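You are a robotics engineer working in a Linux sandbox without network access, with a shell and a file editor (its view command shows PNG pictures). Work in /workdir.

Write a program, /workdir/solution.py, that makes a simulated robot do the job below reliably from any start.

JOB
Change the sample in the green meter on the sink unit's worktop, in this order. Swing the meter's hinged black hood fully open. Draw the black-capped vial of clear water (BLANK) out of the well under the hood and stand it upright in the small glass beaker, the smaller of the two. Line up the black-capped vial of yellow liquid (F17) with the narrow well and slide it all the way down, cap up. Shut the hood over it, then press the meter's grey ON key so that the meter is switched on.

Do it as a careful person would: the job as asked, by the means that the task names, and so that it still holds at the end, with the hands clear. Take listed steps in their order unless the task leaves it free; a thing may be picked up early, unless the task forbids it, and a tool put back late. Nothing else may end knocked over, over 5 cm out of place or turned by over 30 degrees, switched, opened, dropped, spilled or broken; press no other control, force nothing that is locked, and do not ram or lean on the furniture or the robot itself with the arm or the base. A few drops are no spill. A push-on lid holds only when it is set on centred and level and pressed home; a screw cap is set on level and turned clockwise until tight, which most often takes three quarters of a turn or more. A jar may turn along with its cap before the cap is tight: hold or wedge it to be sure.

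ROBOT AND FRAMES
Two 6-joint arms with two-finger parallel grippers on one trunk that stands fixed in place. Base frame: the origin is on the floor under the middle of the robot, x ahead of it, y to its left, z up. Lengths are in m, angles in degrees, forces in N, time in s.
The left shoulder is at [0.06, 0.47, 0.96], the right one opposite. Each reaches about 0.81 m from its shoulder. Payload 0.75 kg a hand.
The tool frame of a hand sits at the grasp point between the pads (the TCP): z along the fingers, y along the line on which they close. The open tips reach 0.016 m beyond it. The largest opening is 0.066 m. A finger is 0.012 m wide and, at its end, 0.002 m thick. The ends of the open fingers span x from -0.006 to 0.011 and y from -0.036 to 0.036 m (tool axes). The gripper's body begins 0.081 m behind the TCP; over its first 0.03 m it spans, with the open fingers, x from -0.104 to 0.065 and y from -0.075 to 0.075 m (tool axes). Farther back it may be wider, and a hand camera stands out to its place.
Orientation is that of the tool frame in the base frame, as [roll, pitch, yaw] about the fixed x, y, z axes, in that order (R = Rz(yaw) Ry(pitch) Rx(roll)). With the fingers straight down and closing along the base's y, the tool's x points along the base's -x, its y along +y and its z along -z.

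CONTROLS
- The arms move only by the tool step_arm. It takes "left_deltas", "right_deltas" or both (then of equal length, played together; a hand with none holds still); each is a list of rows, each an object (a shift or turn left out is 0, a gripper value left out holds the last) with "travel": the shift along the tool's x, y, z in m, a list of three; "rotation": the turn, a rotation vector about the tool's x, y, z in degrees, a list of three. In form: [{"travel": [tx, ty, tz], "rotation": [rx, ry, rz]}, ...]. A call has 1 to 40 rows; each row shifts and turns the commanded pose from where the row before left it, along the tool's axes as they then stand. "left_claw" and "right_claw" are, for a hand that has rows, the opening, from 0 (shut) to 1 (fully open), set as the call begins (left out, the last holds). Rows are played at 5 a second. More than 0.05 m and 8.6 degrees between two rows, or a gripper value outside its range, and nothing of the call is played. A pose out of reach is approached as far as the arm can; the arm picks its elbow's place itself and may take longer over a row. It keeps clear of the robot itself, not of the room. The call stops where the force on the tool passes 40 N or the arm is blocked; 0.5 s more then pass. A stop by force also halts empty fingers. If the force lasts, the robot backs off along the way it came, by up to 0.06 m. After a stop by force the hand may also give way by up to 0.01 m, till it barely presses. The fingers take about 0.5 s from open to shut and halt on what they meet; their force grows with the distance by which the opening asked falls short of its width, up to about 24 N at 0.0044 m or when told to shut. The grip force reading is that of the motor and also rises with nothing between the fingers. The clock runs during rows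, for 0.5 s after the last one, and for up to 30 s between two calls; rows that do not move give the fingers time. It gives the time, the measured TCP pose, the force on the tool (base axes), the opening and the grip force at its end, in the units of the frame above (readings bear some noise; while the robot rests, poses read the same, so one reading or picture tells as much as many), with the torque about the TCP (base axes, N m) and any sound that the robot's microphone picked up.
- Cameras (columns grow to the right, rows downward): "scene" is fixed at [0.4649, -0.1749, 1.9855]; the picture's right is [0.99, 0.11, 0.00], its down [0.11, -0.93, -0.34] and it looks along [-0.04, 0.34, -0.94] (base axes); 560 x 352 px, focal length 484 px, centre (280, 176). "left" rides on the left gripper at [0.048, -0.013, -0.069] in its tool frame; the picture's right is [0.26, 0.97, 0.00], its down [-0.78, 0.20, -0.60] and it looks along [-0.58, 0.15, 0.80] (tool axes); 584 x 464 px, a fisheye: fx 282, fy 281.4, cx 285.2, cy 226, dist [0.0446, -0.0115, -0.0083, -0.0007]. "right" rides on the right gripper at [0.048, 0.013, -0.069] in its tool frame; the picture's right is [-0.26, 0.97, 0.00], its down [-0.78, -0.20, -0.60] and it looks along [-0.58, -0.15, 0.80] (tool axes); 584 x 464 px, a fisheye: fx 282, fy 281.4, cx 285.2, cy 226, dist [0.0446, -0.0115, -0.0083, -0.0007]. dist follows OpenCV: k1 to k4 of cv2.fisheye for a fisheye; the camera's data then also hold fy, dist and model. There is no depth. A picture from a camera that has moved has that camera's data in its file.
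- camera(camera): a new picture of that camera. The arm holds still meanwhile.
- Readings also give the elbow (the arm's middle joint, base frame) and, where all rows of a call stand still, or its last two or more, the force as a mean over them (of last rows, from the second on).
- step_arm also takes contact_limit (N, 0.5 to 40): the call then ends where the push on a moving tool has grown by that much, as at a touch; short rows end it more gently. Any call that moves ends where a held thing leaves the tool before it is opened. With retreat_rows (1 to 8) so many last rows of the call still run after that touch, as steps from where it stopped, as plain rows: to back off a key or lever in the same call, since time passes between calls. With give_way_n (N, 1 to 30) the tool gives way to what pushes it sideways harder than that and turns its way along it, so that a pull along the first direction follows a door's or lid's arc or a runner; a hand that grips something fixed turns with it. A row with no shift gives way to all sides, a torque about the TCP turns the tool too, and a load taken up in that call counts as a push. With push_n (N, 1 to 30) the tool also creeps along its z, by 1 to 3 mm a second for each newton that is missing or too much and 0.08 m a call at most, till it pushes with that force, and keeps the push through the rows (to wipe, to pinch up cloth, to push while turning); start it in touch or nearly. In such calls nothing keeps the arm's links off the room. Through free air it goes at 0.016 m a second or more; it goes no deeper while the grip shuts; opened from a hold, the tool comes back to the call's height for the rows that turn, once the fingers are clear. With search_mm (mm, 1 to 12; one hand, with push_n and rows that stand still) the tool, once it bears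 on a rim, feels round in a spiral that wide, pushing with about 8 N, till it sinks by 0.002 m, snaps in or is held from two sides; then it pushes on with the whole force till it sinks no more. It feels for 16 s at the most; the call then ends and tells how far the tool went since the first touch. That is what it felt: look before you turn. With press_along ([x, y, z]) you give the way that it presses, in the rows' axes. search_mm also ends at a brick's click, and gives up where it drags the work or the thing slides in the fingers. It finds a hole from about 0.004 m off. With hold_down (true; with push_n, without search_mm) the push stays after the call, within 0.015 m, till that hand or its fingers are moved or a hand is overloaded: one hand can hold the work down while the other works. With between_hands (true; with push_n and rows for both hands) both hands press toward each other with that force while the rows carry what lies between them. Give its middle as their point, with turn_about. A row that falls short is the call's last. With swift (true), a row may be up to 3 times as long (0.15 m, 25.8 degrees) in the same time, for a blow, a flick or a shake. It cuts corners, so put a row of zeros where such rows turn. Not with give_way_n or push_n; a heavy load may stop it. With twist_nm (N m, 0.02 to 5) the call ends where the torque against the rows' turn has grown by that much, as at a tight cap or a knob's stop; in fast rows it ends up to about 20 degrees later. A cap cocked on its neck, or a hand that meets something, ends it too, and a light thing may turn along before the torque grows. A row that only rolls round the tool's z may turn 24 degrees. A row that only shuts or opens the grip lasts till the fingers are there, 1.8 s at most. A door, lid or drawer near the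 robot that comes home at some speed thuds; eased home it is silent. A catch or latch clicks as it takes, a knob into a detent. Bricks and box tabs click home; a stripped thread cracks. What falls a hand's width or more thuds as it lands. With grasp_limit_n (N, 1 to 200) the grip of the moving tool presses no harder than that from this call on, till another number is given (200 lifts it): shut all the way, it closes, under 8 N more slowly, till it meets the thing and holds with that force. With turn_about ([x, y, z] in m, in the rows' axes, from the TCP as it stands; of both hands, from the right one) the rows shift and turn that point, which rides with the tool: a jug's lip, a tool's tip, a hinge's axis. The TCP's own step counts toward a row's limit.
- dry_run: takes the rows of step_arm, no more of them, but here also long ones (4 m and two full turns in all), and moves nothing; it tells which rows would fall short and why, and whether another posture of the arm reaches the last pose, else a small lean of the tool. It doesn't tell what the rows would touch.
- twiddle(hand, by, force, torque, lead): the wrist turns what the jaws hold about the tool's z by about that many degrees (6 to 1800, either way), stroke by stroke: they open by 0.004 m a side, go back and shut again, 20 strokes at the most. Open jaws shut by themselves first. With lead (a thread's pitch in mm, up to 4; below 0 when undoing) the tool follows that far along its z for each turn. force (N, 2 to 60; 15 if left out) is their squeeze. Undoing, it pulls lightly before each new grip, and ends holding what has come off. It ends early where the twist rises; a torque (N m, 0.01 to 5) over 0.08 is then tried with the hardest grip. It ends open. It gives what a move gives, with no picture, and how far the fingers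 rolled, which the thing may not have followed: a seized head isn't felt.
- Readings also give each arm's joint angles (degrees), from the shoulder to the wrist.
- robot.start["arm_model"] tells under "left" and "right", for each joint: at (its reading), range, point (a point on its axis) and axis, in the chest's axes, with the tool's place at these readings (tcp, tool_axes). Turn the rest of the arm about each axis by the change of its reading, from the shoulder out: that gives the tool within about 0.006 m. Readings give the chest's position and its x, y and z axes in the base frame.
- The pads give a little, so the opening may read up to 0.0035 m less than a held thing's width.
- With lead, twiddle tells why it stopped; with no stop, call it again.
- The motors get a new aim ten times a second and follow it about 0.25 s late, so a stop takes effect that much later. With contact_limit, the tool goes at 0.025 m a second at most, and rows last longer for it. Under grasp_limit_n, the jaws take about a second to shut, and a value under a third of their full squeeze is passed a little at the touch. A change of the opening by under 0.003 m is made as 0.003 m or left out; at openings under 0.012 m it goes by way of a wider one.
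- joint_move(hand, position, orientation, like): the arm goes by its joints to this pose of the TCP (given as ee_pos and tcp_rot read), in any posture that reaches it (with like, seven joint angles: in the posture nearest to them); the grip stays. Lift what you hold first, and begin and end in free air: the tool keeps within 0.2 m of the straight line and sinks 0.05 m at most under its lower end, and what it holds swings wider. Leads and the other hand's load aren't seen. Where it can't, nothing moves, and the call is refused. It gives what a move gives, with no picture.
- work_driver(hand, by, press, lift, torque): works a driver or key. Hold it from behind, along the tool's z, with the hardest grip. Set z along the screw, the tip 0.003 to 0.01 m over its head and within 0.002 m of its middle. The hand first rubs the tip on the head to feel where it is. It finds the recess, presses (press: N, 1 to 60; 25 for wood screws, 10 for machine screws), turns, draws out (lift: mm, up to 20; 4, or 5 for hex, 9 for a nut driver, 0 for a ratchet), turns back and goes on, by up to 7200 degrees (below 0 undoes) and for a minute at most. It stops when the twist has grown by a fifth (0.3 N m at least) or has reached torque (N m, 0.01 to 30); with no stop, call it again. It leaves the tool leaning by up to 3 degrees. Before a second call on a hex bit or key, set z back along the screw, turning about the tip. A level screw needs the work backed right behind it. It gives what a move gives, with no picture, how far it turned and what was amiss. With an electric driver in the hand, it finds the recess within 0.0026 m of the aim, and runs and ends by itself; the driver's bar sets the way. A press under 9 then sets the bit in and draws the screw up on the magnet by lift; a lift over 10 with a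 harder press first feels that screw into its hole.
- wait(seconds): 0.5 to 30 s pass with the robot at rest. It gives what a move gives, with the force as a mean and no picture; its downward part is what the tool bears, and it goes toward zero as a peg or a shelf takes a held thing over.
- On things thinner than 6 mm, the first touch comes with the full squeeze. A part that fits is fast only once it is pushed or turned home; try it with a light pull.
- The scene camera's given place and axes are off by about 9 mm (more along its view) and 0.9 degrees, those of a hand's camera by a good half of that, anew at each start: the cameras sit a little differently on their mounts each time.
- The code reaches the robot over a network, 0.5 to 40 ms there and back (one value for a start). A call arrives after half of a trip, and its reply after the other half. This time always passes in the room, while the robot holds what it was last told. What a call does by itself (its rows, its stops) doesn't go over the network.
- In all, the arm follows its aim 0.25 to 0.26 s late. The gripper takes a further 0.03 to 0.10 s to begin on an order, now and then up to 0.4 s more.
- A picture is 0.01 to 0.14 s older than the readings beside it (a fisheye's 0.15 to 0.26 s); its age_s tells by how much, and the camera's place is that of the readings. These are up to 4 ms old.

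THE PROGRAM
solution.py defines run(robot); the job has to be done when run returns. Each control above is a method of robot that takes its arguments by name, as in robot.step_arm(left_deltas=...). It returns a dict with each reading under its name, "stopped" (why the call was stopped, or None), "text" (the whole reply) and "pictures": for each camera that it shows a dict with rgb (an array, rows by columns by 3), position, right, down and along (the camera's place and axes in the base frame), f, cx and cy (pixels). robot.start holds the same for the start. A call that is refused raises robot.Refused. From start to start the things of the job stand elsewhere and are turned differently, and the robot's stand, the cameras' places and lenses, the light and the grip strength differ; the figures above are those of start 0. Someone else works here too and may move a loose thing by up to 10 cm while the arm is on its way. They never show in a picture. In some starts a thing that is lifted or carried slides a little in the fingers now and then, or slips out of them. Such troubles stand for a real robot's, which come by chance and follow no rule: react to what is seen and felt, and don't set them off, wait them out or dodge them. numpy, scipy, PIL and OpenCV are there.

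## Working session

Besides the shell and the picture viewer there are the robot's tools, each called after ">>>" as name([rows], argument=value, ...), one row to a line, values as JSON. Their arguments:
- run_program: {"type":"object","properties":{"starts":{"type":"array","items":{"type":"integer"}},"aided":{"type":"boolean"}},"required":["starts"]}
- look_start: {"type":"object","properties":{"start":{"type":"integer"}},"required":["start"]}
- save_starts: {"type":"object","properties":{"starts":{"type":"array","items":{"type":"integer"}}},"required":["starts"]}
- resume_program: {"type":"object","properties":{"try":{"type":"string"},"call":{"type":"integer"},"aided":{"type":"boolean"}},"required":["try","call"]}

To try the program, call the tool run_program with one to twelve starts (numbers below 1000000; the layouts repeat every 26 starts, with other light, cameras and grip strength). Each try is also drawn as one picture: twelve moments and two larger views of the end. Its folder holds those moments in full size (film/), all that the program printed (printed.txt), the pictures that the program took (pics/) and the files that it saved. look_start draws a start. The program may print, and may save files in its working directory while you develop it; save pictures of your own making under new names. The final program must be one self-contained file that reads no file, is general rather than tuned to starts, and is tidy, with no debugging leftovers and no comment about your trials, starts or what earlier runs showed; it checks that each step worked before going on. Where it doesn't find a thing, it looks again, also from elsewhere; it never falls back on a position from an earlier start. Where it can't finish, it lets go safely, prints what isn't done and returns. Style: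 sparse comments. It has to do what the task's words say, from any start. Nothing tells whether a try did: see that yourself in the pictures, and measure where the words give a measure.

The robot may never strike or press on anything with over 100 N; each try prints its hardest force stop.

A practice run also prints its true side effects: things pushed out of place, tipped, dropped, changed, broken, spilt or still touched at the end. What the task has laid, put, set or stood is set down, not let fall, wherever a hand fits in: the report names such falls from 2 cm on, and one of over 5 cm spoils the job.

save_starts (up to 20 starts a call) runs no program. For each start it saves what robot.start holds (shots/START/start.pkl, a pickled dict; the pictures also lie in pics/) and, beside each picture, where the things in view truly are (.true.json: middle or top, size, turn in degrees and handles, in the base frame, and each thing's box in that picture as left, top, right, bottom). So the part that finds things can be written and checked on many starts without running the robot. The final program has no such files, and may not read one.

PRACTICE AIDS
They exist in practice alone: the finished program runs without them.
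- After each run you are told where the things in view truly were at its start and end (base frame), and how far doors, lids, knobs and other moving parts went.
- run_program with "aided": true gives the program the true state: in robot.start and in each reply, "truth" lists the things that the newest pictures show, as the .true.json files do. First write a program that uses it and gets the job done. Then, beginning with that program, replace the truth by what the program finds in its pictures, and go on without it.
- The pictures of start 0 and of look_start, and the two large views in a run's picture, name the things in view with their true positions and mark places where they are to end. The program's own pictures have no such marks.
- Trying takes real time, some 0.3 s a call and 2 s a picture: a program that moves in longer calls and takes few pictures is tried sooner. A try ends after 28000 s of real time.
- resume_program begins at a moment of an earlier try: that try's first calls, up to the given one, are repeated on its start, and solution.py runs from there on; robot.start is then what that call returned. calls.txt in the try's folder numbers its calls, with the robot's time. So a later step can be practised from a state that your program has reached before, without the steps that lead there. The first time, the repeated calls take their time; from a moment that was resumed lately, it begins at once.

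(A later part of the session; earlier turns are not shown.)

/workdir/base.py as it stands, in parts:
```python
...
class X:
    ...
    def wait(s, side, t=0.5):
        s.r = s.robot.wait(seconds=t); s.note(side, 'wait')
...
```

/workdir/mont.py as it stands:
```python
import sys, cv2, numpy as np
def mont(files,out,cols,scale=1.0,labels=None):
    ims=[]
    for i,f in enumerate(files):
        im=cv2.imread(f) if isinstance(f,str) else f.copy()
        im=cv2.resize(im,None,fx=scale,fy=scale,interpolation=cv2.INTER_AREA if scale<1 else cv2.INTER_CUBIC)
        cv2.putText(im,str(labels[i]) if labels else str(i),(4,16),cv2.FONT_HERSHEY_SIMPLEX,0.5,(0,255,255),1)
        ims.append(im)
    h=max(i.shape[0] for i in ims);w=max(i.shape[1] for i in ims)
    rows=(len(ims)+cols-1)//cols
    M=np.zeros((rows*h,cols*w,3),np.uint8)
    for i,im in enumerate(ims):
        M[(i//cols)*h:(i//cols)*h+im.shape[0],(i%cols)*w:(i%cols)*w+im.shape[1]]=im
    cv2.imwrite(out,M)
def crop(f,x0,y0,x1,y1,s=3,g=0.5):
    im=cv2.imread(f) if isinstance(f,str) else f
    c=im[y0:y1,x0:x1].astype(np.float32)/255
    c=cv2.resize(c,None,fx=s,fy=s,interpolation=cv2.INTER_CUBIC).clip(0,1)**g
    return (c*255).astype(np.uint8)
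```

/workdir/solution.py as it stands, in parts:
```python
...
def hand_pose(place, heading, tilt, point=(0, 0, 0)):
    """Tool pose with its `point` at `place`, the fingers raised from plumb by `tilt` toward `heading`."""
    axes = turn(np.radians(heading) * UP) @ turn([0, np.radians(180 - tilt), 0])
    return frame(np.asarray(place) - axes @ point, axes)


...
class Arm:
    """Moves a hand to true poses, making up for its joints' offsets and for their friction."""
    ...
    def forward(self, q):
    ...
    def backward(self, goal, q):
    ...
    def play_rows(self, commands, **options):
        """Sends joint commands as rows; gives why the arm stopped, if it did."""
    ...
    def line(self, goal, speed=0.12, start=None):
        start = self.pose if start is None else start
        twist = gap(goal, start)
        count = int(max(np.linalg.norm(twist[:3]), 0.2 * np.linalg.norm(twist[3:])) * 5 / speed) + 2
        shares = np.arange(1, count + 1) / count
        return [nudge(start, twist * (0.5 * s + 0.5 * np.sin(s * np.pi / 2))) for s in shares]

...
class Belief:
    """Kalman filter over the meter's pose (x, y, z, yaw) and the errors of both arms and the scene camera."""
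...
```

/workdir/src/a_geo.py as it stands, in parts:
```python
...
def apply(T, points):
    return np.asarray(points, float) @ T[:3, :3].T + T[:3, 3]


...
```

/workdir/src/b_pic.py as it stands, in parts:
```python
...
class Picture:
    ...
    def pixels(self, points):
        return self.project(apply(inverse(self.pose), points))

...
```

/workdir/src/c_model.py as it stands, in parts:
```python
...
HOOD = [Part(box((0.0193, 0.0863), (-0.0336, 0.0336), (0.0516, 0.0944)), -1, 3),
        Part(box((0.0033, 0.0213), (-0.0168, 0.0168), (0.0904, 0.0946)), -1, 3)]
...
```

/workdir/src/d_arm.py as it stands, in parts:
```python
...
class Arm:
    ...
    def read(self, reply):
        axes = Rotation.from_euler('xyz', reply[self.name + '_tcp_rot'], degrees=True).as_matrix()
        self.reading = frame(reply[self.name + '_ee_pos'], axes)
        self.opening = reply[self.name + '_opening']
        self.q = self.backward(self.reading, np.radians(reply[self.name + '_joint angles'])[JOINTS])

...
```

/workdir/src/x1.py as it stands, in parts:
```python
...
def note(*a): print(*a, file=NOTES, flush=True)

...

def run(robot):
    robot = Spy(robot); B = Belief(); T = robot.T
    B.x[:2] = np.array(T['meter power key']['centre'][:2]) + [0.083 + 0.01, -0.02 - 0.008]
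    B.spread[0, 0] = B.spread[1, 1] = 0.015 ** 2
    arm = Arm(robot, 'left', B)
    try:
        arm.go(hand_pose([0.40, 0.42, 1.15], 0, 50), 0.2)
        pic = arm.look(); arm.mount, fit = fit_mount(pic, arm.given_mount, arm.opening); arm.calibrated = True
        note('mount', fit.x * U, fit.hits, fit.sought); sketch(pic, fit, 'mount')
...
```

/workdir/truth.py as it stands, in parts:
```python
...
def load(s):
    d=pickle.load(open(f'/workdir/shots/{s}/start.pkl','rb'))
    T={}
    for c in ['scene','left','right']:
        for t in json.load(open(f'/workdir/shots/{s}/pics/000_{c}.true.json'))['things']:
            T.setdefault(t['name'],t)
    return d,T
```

```bash
cd /workdir/runs/008_start4 && cat notes.txt && ls . pics && cd /workdir && python -c "
from mont import *
import glob
mont(sorted(glob.glob('runs/008_start4/f0*.jpg')),'v/a.png',3,0.55)"
```

```text
     t 3.2 F [9.9, -4.8, 8.4] op 0.066 0.2 []
  mv l 7 miss [-1.    1.4   1.3  -0.58  0.39  0.31] dq [-34.55 -32.89  47.84 -14.54 -63.3  -29.13] lag [ 0.41 -0.66  0.73 -0.88 -0.77  0.26] h [0.14 0.85 0.39 0.11 0.17 0.19] 
     true hood -0.0 [0.436, 0.2, 0.936] 0.0
mount [ 7.73 -3.   -4.14  0.07 -0.13  0.18] [56, 55] [56, 55]
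     t 6.7 F [-15.7, 13.2, -12.9] op 0.066 0.1 []
  mv l 7 miss [ 1.4  -0.8  -8.    0.62 -0.33  0.  ] dq [ 26.2   47.32 -54.15  13.64  54.78   0.81] lag [ 0.35  0.82 -1.42 -0.12  0.81  0.25] h [0.04 0.79 0.74 0.1  0.46 0.19] 
     true hood -0.0 [0.436, 0.2, 0.936] 0.0
look 0  [129, 24, 23, 57, 15, 46, 0] [130, 24, 23, 57, 16, 77, 0] x [14.87 -0.63  0.03  6.12 -0.12 -1.59] err [0.52 0.5  0.24 0.19 0.21 0.06] hood 0.1
    meter [430.56 207.33 907.78   1.07] dq [ 0.92  0.58 -0.32 -4.8   3.56 -0.74] rest [ 0.16 -0.15  0.31  0.1   0.01 -0.01]
     t 9.3 F [14.7, -10.4, 5.8] op 0.066 0.0 []
  mv l 4 miss [ 1.03 -1.32 -2.71  0.25  0.57 -0.06] dq [ -8.27 -20.31  36.59   6.41 -44.65 -21.76] lag [ 0.23 -1.29  0.35 -0.29 -0.33  0.26] h [0.06 0.91 0.77 0.09 0.48 0.19] 
     true hood -0.0 [0.436, 0.2, 0.936] 0.0
look 1  [62, 20, 0, 70, 28, 53, 0] [92, 20, 0, 70, 28, 92, 0] x [ 0.19  0.84 -2.29  0.07  0.06 -0.26] err [0.22 0.29 0.23 0.15 0.12 0.08] hood -0.0
    meter [423.43 204.44 908.84   0.42] dq [ 1.74 -0.22  0.69 -4.91  3.45 -0.71] rest [ 0.55  0.27 -0.24  0.    0.04 -0.12]
     t 11.2 F [13.6, -9.0, 6.4] op 0.0501 0.1 []
     t 13.7 F [-9.3, 11.6, -7.7] op 0.0501 0.1 []
  mv l 7 miss [-0.73 -0.36  4.97 -0.51 -0.27  0.46] dq [ 14.39   4.26  -0.83 -30.33  -0.79  60.57] lag [ 0.22  0.75 -0.8  -0.48  0.24  0.22] h [0.04 0.97 0.67 0.1  0.48 0.04] 
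     true hood -0.0 [0.436, 0.2, 0.936] 0.0
look 2  [66, 0, 0, 49, 26, 61, 0] [66, 0, 0, 49, 26, 91, 0] x [ 0.66  0.14 -0.77  0.43  0.03  0.31] err [0.2  0.24 0.17 0.12 0.12 0.09] hood -0.1
    meter [424.42 206.48 909.74   0.2 ] dq [ 1.37 -0.14  0.42 -4.8   3.82 -1.29] rest [ 0.44  0.06 -0.64  0.05 -0.1  -0.09]
     t 16.0 F [-4.7, 3.1, 1.1] op 0.0501 0.1 []
  mv l 5 miss [-0.11 -2.04 -3.78  0.39  0.07 -0.02] dq [-1.3   3.19  3.45 -1.4  -6.11  1.75] lag [-0.16  0.24  0.31 -0.13 -0.18 -0.19] h [0.17 0.94 0.6  0.07 0.47 0.04] 
     t 17.4 F [10.2, -12.2, 0.8] op 0.0501 0.0 []
  mv l 1 miss [ 0.11  2.34 -1.03  0.47  0.21  0.27] dq [-0.46 -0.52  0.06  0.32  0.44 -0.56] lag [-0.03 -1.36  0.25  0.06  0.21 -0.14] h [0.16 0.85 0.6  0.11 0.23 0.05] 
     t 18.8 F [1.8, -1.8, -5.4] op 0.0501 0.1 []
  mv l 1 miss [-0.04 -0.71  1.97 -0.33 -0.13 -0.11] dq [ 0.13 -0.24 -0.16  0.28 -0.52 -0.07] lag [ 0.2  -1.19 -0.61 -0.11 -0.05  0.07] h [0.16 0.81 0.5  0.09 0.16 0.05] 
     true hood -0.0 [0.436, 0.2, 0.936] 0.0
look 3  [76, 0, 0, 71, 24, 59, 0] [78, 0, 0, 74, 29, 94, 0] x [ 0.32 -0.04 -0.96  0.06 -0.03 -0.03] err [0.11 0.14 0.09 0.1  0.09 0.07] hood -0.1
    meter [424.41 206.1  909.97   0.17] dq [ 1.41 -0.06  0.34 -4.82  3.85 -1.3 ] rest [ 0.57  0.07 -1.2   0.06 -0.12 -0.1 ]
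     t 20.8 F [-5.2, 0.6, 4.0] op 0.0498 0.0 []
  mv l 4 miss [-0.91  0.24  3.83 -0.13 -0.4  -0.29] dq [-0.72  1.32  0.93 -0.96 -2.33  0.68] lag [-0.08  0.79  0.06 -0.23 -0.02  0.4 ] h [0.16 0.9  0.42 0.1  0.15 0.11] 
     t 22.2 F [-14.2, 12.2, 0.8] op 0.0504 0.8 []
  mv l 1 miss [-0.44 -0.15  3.72 -0.41 -0.27  0.15] dq [-0.04  0.16 -0.24  0.17  0.14  0.36] lag [-0.14  1.19 -0.5  -0.11 -0.14  0.24] h [0.16 0.95 0.34 0.08 0.15 0.11] 
     t 23.5 F [-5.0, -2.1, 14.3] op 0.0504 1.0 []
  mv l 1 miss [-0.23 -0.18  3.54 -0.4  -0.37  0.14] dq [ 0.01  0.01  0.06 -0.15 -0.11  0.12] lag [-0.21  1.57  0.1  -0.12 -0.16 -0.19] h [0.16 0.95 0.34 0.05 0.15 0.11] 
     t 24.8 F [-9.5, 2.7, 13.0] op 0.0504 0.4 []
  mv l 1 miss [-0.23 -0.18  3.44 -0.4  -0.37  0.14] dq [ 0.    0.    0.01 -0.01 -0.02  0.01] lag [-0.28  1.95  0.18  0.03 -0.16 -0.48] h [0.16 0.95 0.34 0.05 0.15 0.11] 
     t 26.2 F [-7.4, 0.3, 19.0] op 0.0504 0.7 []
  mv l 1 miss [-0.11 -0.19  3.29 -0.31 -0.47  0.09] dq [ 0.04  0.02  0.04 -0.17 -0.04  0.06] lag [-0.39  2.31  0.18  0.31 -0.11 -0.83] h [0.16 0.95 0.34 0.05 0.15 0.11] 
     t 27.5 F [-12.2, 2.7, 20.5] op 0.0504 1.3 []
  mv l 1 miss [-0.12 -0.2   3.06 -0.31 -0.45 -0.02] dq [-0.03 -0.01  0.05  0.05 -0.09 -0.12] lag [-0.47  2.69  0.13  0.54  0.28 -1.06] h [0.16 0.95 0.34 0.05 0.15 0.11] 
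     true hood -0.0 [0.437, 0.2, 0.936] 0.0
look 4 at tab [75, 0, 0, 74, 27, 58, 0] [78, 0, 0, 81, 32, 97, 0] x [-0.31  0.18  1.24  0.01 -0.06  0.02] err [0.08 0.11 0.07 0.09 0.07 0.06] hood -0.2
    meter [423.9  206.32 909.89   0.1 ] dq [ 1.43 -0.22  0.49 -4.82  3.83 -1.33] rest [ 0.35  0.11 -0.33  0.08 -0.15 -0.08]
     t 34.4 F [-15.4, 9.7, 17.0] op 0.042 6.5 []
     true hood -0.0 [0.437, 0.2, 0.936] 0.0
look 5 pinched [76, 0, 0, 65, 28, 57, 0] [77, 0, 0, 79, 29, 93, 0] x [-0.07  0.02  0.01  0.   -0.02  0.02] err [0.06 0.09 0.05 0.07 0.05 0.05] hood -0.1
    meter [423.84 206.36 910.19  -0.03] dq [ 1.43 -0.27  0.49 -4.82  3.84 -1.43] rest [ 0.27  0.05 -0.36  0.05 -0.14 -0.13]
     t 37.1 F [-16.8, 11.2, -3.9] op 0.0357 6.5 []
  mv l 7 miss [ -1.7   -4.62 -17.84   0.55   2.14   0.33] dq [-1.24  3.32 -6.34  0.9   2.17 -1.47] lag [-0.53  0.75 -0.36 -0.81 -0.61  0.3 ] h [0.18 0.93 0.33 0.05 0.04 0.1 ] 
     true hood 6.9 [0.452, 0.195, 0.936] 1.0
look 6 arc25 [6, 0, 0, 0, 5, 1, 9] [70, 0, 0, 28, 66, 68, 22] x [-0.33  0.55  0.01  0.02  0.    0.26] err [0.4  0.35 0.42 0.12 0.12 0.41] hood 24.0
     t 39.8 F [-13.9, 6.7, -4.3] op 0.0357 6.9 []
  mv l 7 miss [-0.62 -1.51 -1.01 -0.23 -0.03 -0.19] dq [-2.91  1.55 -7.27 -0.8   0.04 -4.24] lag [-0.67  0.85 -0.64 -0.88 -0.23  0.1 ] h [0.19 0.94 0.34 0.1  0.04 0.1 ] 
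     true hood 39.0 [0.452, 0.196, 0.936] 1.0
look 7 arc50 [13, 0, 0, 0, 1, 30, 8] [41, 0, 0, 0, 48, 97, 21] x [-3.05  1.1   1.25  0.33  0.07  0.48] err [0.48 0.14 0.3  0.12 0.18 0.3 ] hood 48.4
     t 41.4 F [-9.8, 6.9, -3.7] op 0.0498 0.1 []
     true hood 39.0 [0.452, 0.196, 0.936] 1.0
look 8 let go [17, 0, 0, 0, 1, 22, 8] [39, 0, 0, 0, 45, 103, 33] x [-2.16  2.14  0.31  0.25  0.05  0.87] err [0.49 0.16 0.31 0.11 0.18 0.3 ] hood 48.1
     t 46.0 F [5.7, -3.5, -3.9] op 0.0498 0.1 []
  mv l 4 miss [ 1.05 -1.13 -0.61  0.2  -0.52  0.03] dq [ 4.26 -5.84  0.25 -0.85  6.79  1.09] lag [ 0.09 -1.11 -0.52 -0.07  0.06 -0.11] h [0.25 0.95 0.34 0.06 0.11 0.04] 
     t 48.5 F [13.6, -10.0, 3.7] op 0.0498 0.0 []
  mv l 5 miss [ 2.29  0.91  2.5  -0.37 -0.45  0.31] dq [-11.34  -7.8    9.84  31.92  -0.53 -54.31] lag [-0.04 -1.01  0.16 -0.07  0.36 -0.12] h [0.22 0.95 0.35 0.05 0.11 0.04] 
     true hood 39.0 [0.452, 0.196, 0.936] 1.0
look 9  [61, 7, 0, 6, 6, 7, 0] [93, 16, 0, 69, 63, 53, 14] x [-1.64  3.28 -0.82  0.08  0.19 -1.27] err [0.48 0.55 0.33 0.21 0.2  0.14] hood 46.8
.:
calls.txt
f00.jpg
f01.jpg
f02.jpg
f03.jpg
f04.jpg
f05.jpg
f06.jpg
f07.jpg
f08.jpg
f09.jpg
film
film.png
log.pkl
mount.jpg
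notes.txt
pics
printed.txt
solution.py

pics:
000_left.json
000_left.png
000_right.json
000_right.png
000_scene.json
000_scene.png
002_left.json
002_left.png
005_left.json
005_left.png
007_left.json
007_left.png
011_left.json
011_left.png
016_left.json
016_left.png
024_left.json
024_left.png
027_left.json
027_left.png
029_left.json
029_left.png
032_left.json
032_left.png
035_left.json
035_left.png
039_left.json
039_left.png
```

View /workdir/v/a.png

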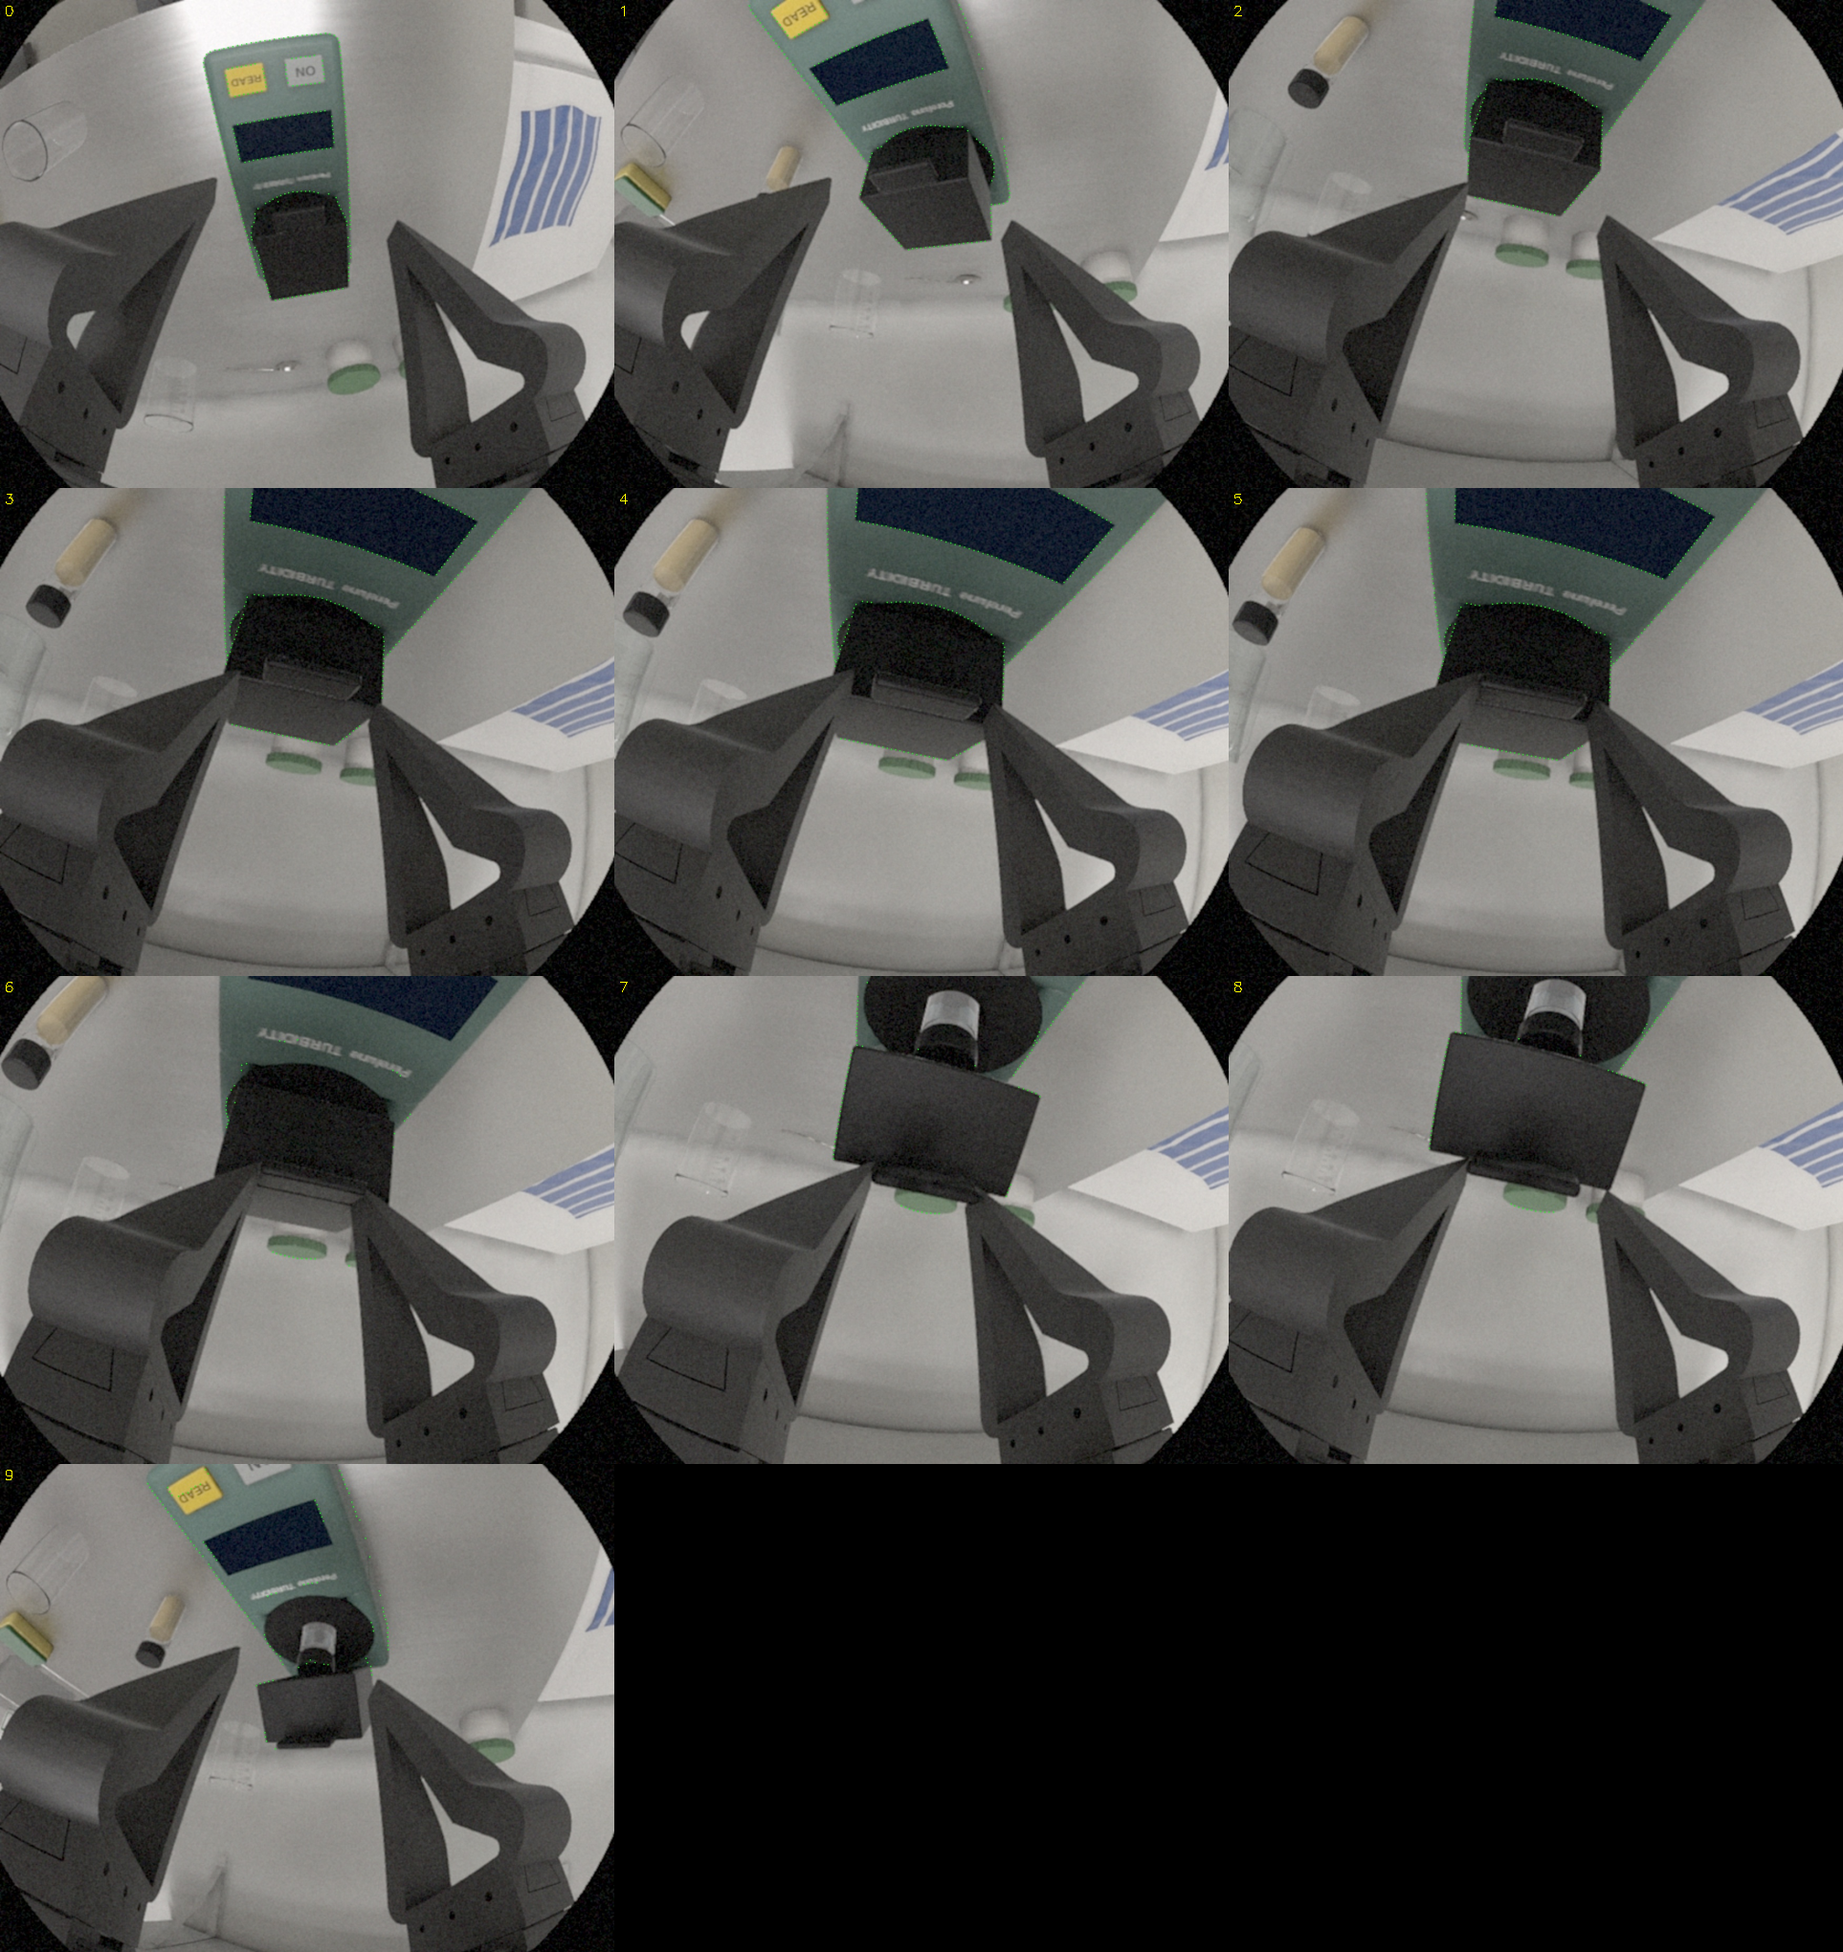

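```bash
cd /workdir && cat > lib.py <<'EOF'
import pickle, glob, os, sys, time
_src=''.join(open(f).read() for f in sorted(glob.glob('/workdir/src/[a-w]_*.py')))
exec(compile(_src,'src','exec'))
from mont import mont, crop
np.set_printoptions(precision=2, suppress=True, linewidth=170)
U = np.array([1000] * 3 + [57.3] * 3)
def topic(l):
    P=l['pose']; p=Picture(dict(rgb=l['rgb'],position=P[:3,3],right=P[:3,0],down=P[:3,1],along=P[:3,2],f=l['focal'][0],fy=l['focal'][1],cx=l['centre'][0],cy=l['centre'][1],dist=l['dist']))
    p.hidden=l['hidden'].astype(np.float32); return p
def big(p,s=3,g=0.5):
    return cv2.resize(((p.rgb[..., ::-1] / 255.) ** g * 255).astype(np.uint8), None, fx=s, fy=s, interpolation=cv2.INTER_CUBIC)
def dots(im,uv,s=3,c=(0,0,255),r=1):
    for u in np.reshape(uv,(-1,2)):
        if np.all(np.abs(u)<5000): cv2.circle(im, tuple(np.round((u + .5) * s - .5).astype(int)), r, c, -1)
def wire(im,p,V,T,s=3,c=(0,0,255)):
    for a,b in itertools.combinations(V,2):
        if np.sum(np.abs(a-b)>1e-9)==1: dots(im,p.pixels(apply(T,a+(b-a)*np.linspace(0,1,14)[:,None])),s,c)
EOF
python - <<'EOF'
from lib import *
L=pickle.load(open('runs/008_start4/log.pkl','rb'));ims=[]
for k in (1,2,3,4,5,7):
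    l=L[k];p=topic(l);im=big(p,4,0.4)
    if k<7:
        for h in HOOD: wire(im,p,h.solid,l['meter'],4)
    ims.append(im[80*4:270*4,180*4:410*4])
mont(ims,'v/a.png',2)
EOF
```

```text
(no output)
```

View /workdir/v/a.png

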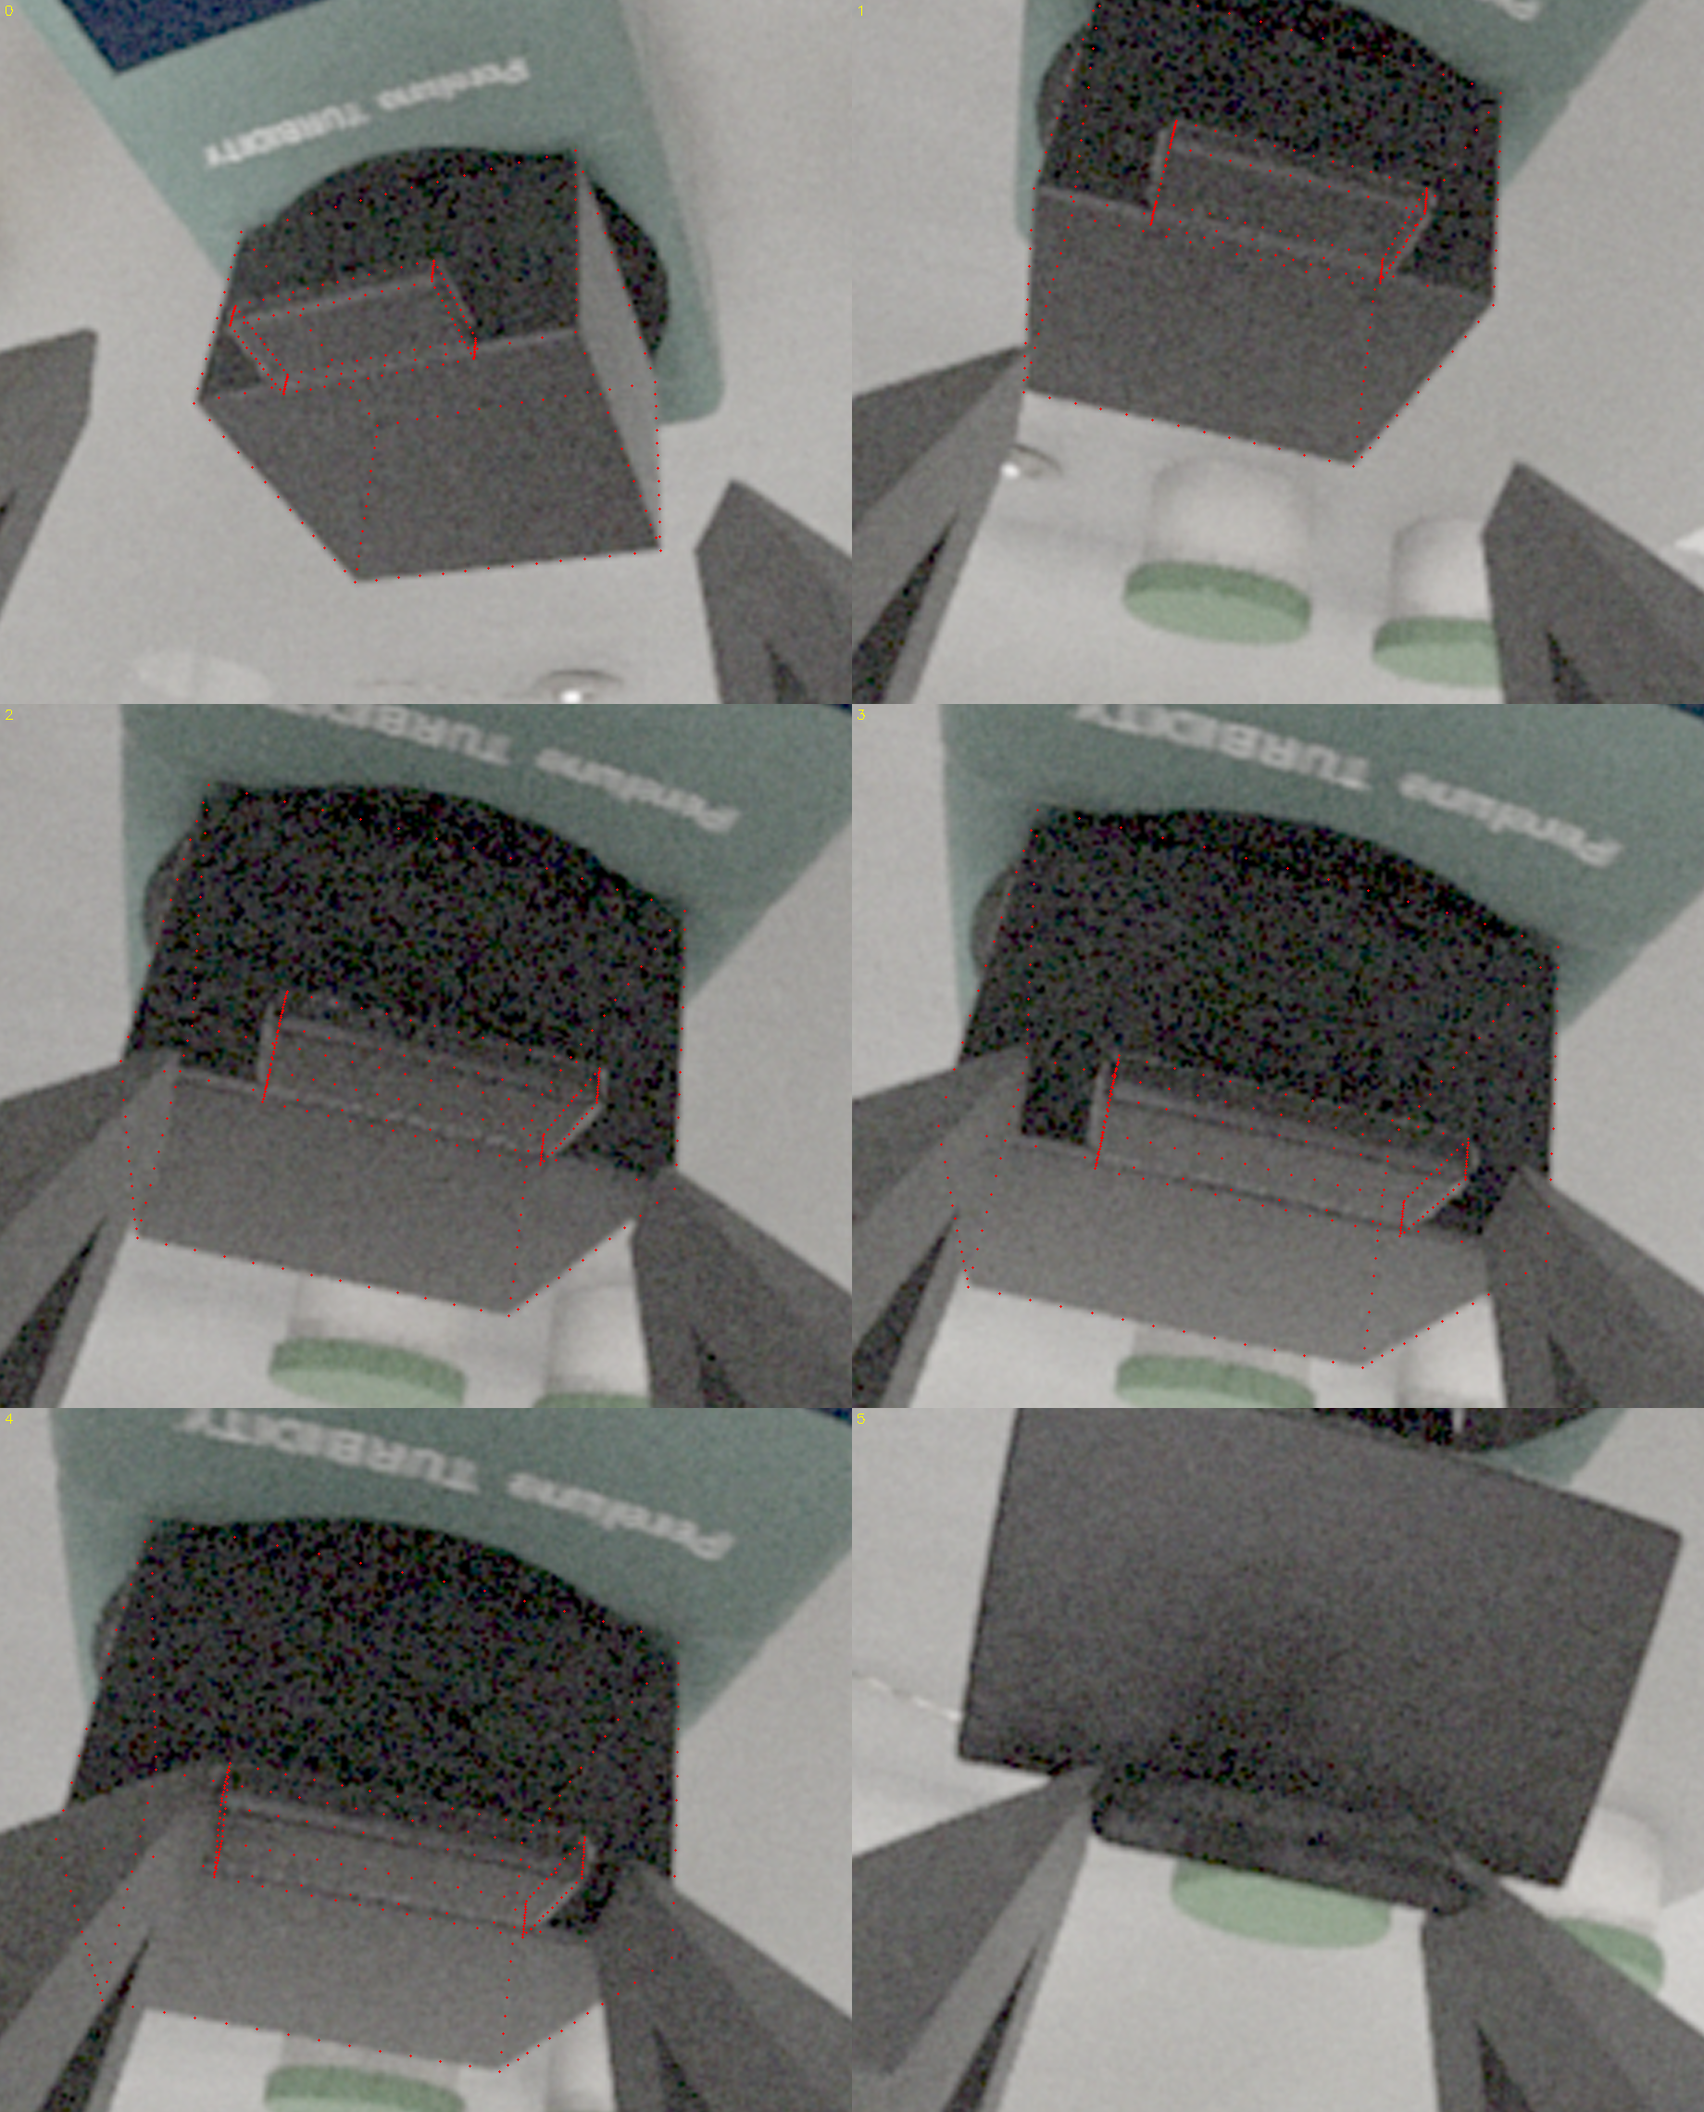

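```bash
cd /workdir/src && python - <<'EOF'
s=open('x1.py').read()
open('x0.py','w').write(s[:s.index('def run(robot)')])
EOF
cat > x2.py <<'EOF'
def run(robot):
    B = Belief(); rng = np.random.default_rng(1); rec = []
    for name, sy in (('left', 1), ('right', -1)):
        arm = Arm(robot, name, B)
        note(robot.dry_run(**{name + '_deltas': [{'travel': [0, 0, 0]}]})['text'])
        G = hand_pose([0.40, 0.45 * sy, 1.15], 0, 50)
        r = robot.joint_move(hand=name, position=G[:3, 3].tolist(), orientation=Rotation.from_matrix(G[:3, :3]).as_euler('xyz', degrees=True).tolist())
        q0 = arm.q; arm.read(r); arm.command = arm.backward(G, arm.q); note(r['text'])
        note(np.degrees(arm.q - q0), np.degrees(arm.command - arm.q))
        if name == 'right': break
        for P, az, t in (([0.42, 0.3, 1.12], -25, 25), ([0.5, 0.12, 1.1], -38, 45), ([0.5, 0.2, 1.1], 0, 55), ([0.45, 0.0, 1.09], -50, 55)):
            G = hand_pose(P, az, t); qc = arm.backward(G, arm.q)
            q0 = arm.q; arm.play_rows([arm.backward(g, arm.q) for g in arm.line(G, 0.15, arm.forward(arm.command)[0])] + [qc] * 2); rec.append((q0, arm.q, arm.command))
            note('big', np.degrees(arm.q - q0), np.degrees(arm.command - arm.q))
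            for k in range(8):
                d = np.radians([0.6, 2.2, 1.5, 0.6, 0.8, 0.8]) * (1 if k % 2 else -1) * ([1] * 6 if k < 4 else [1, -1, 1, -1, 1, -1]) * (1 if k % 4 < 2 else 0.7)
                d[1] -= np.radians(1.5)
                q0 = arm.q; arm.play_rows([qc + d] * 3); rec.append((q0, arm.q, arm.command)); q1 = arm.q
                if k == 0: arm.read(robot.wait(seconds=3))
                note('   ', np.degrees(q1 - q0), np.degrees(arm.command - q1), np.degrees(arm.q - q1) if k == 0 else '')
        arm.play_rows([arm.backward(g, arm.q) for g in arm.line(hand_pose([0.40, 0.45 * sy, 1.15], 0, 50), 0.15, arm.forward(arm.command)[0])])
    pickle.dump(rec, open('rec.pkl', 'wb'))
EOF
cat [a-w]_*.py x0.py x2.py > ../solution.py
```

```text
(no output)
```

>>> run_program(starts=[4,9])

```text
start 4: the program ran to its end; ended at 71 s after 45 calls; force stops 0; side effects: none; picture: runs/009_start4/film.png
truly, at the start (base frame, m): meter hood middle [0.487, 0.2, 0.99], turned to -0.0 degrees (shut 0.0, open 100.0); small beaker middle [0.352, -0.007, 0.946], turned 119.0 degrees; sample vial middle [0.469, 0.05, 0.945], turned 90.0 degrees; meter well top [0.489, 0.2, 0.922], turned 0.0 degrees; meter power key middle [0.354, 0.22, 0.963], slid to -0.0 (shut 0.0, open 0.002); meter read key middle [0.354, 0.18, 0.963], slid to -0.0 (shut 0.0, open 0.002); turbidity meter middle [0.436, 0.2, 0.936], turned 0.0 degrees; vial cap middle [0.469, 0.05, 0.977], turned 90.0 degrees; sponge middle [0.4, -0.25, 0.926]
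truly, at the end (base frame, m): meter hood middle [0.487, 0.2, 0.99], turned to -0.0 degrees (shut 0.0, open 100.0); small beaker middle [0.352, -0.007, 0.946], turned 119.0 degrees; sample vial middle [0.469, 0.05, 0.945], turned 90.0 degrees; meter power key middle [0.354, 0.22, 0.963], slid to -0.0 (shut 0.0, open 0.002); sponge middle [0.4, -0.25, 0.926]; turbidity meter middle [0.436, 0.2, 0.936], turned 0.0 degrees; meter read key middle [0.354, 0.18, 0.963], slid to -0.0 (shut 0.0, open 0.002); dish cloth middle [0.534, 0.653, 0.851], its own corners [[0.665, 0.529, 0.851], [0.662, 0.767, 0.853], [0.419, 0.768, 0.851], [0.422, 0.531, 0.852]], 100% lying open; tap spout middle [0.75, -0.602, 1.182], turned to 0.0 degrees (shut 0.0, open 60.0); waste jug middle [0.629, -0.15, 0.982], turned 100.0 degrees; jar lid middle [0.789, 0.37, 0.966], turned 90.0 degrees; vial cap middle [0.469, 0.05, 0.977], turned 90.0 degrees; dry yeast jar middle [0.789, 0.37, 0.94], turned 90.0 degrees
truly, parts that move: meter hood turns from 0 (shut) to 100 (open) degrees: -0 at the start, -0 to -0 on the way, -0 at the end; meter power key slides from 0 (shut) to 2 (open) mm: -0 at the start, -0 to -0 on the way, -0 at the end; meter read key slides from 0 (shut) to 2 (open) mm: -0 at the start, -0 to -0 on the way, -0 at the end; top sink unit drawer slides from 0 (shut) to 475 (open) mm: 0 at the start, 0 to 0 on the way, 0 at the end; second sink unit drawer slides from 0 (shut) to 475 (open) mm: 0 at the start, 0 to 0 on the way, 0 at the end; tap spout turns from 0 (shut) to 60 (open) degrees: 0 at the start, 0 to 0 on the way, 0 at the end

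start 9: the program ran to its end; ended at 71 s after 45 calls; force stops 0; side effects: none; picture: runs/009_start9/film.png
truly, at the start (base frame, m): meter hood middle [0.518, 0.192, 0.99], turned to -0.0 degrees (shut 0.0, open 100.0); small beaker middle [0.571, 0.049, 0.946], turned -163.0 degrees; sample vial middle [0.5, 0.042, 0.945], turned 90.0 degrees; meter well top [0.52, 0.192, 0.922], turned 0.0 degrees; meter power key middle [0.385, 0.212, 0.963], slid to -0.0 (shut 0.0, open 0.002); meter read key middle [0.385, 0.172, 0.963], slid to -0.0 (shut 0.0, open 0.002); turbidity meter middle [0.467, 0.192, 0.936], turned 0.0 degrees; sponge middle [0.4, -0.3, 0.926]; vial cap middle [0.5, 0.042, 0.977], turned 90.0 degrees
truly, at the end (base frame, m): meter hood middle [0.518, 0.192, 0.99], turned to -0.0 degrees (shut 0.0, open 100.0); small beaker middle [0.571, 0.049, 0.946], turned -163.0 degrees; meter well top [0.52, 0.192, 0.922], turned 0.0 degrees; meter power key middle [0.385, 0.212, 0.963], slid to -0.0 (shut 0.0, open 0.002); sponge middle [0.4, -0.3, 0.926]; meter read key middle [0.385, 0.172, 0.963], slid to -0.0 (shut 0.0, open 0.002); turbidity meter middle [0.467, 0.192, 0.936], turned 0.0 degrees; dish cloth middle [0.534, 0.603, 0.851], its own corners [[0.665, 0.479, 0.851], [0.662, 0.717, 0.853], [0.419, 0.718, 0.851], [0.422, 0.481, 0.852]], 100% lying open; tap spout middle [0.75, -0.652, 1.182], turned to 0.0 degrees (shut 0.0, open 60.0); waste jug middle [0.66, -0.159, 0.982], turned 100.0 degrees; sealed box of gloves middle [0.756, 0.46, 1.393], turned -90.0 degrees
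truly, parts that move: meter hood turns from 0 (shut) to 100 (open) degrees: -0 at the start, -0 to -0 on the way, -0 at the end; meter power key slides from 0 (shut) to 2 (open) mm: -0 at the start, -0 to -0 on the way, -0 at the end; meter read key slides from 0 (shut) to 2 (open) mm: -0 at the start, -0 to -0 on the way, -0 at the end; top sink unit drawer slides from 0 (shut) to 475 (open) mm: 0 at the start, 0 to 0 on the way, 0 at the end; second sink unit drawer slides from 0 (shut) to 475 (open) mm: 0 at the start, 0 to 0 on the way, 0 at the end; tap spout turns from 0 (shut) to 60 (open) degrees: 0 at the start, 0 to 0 on the way, 0 at the end
```

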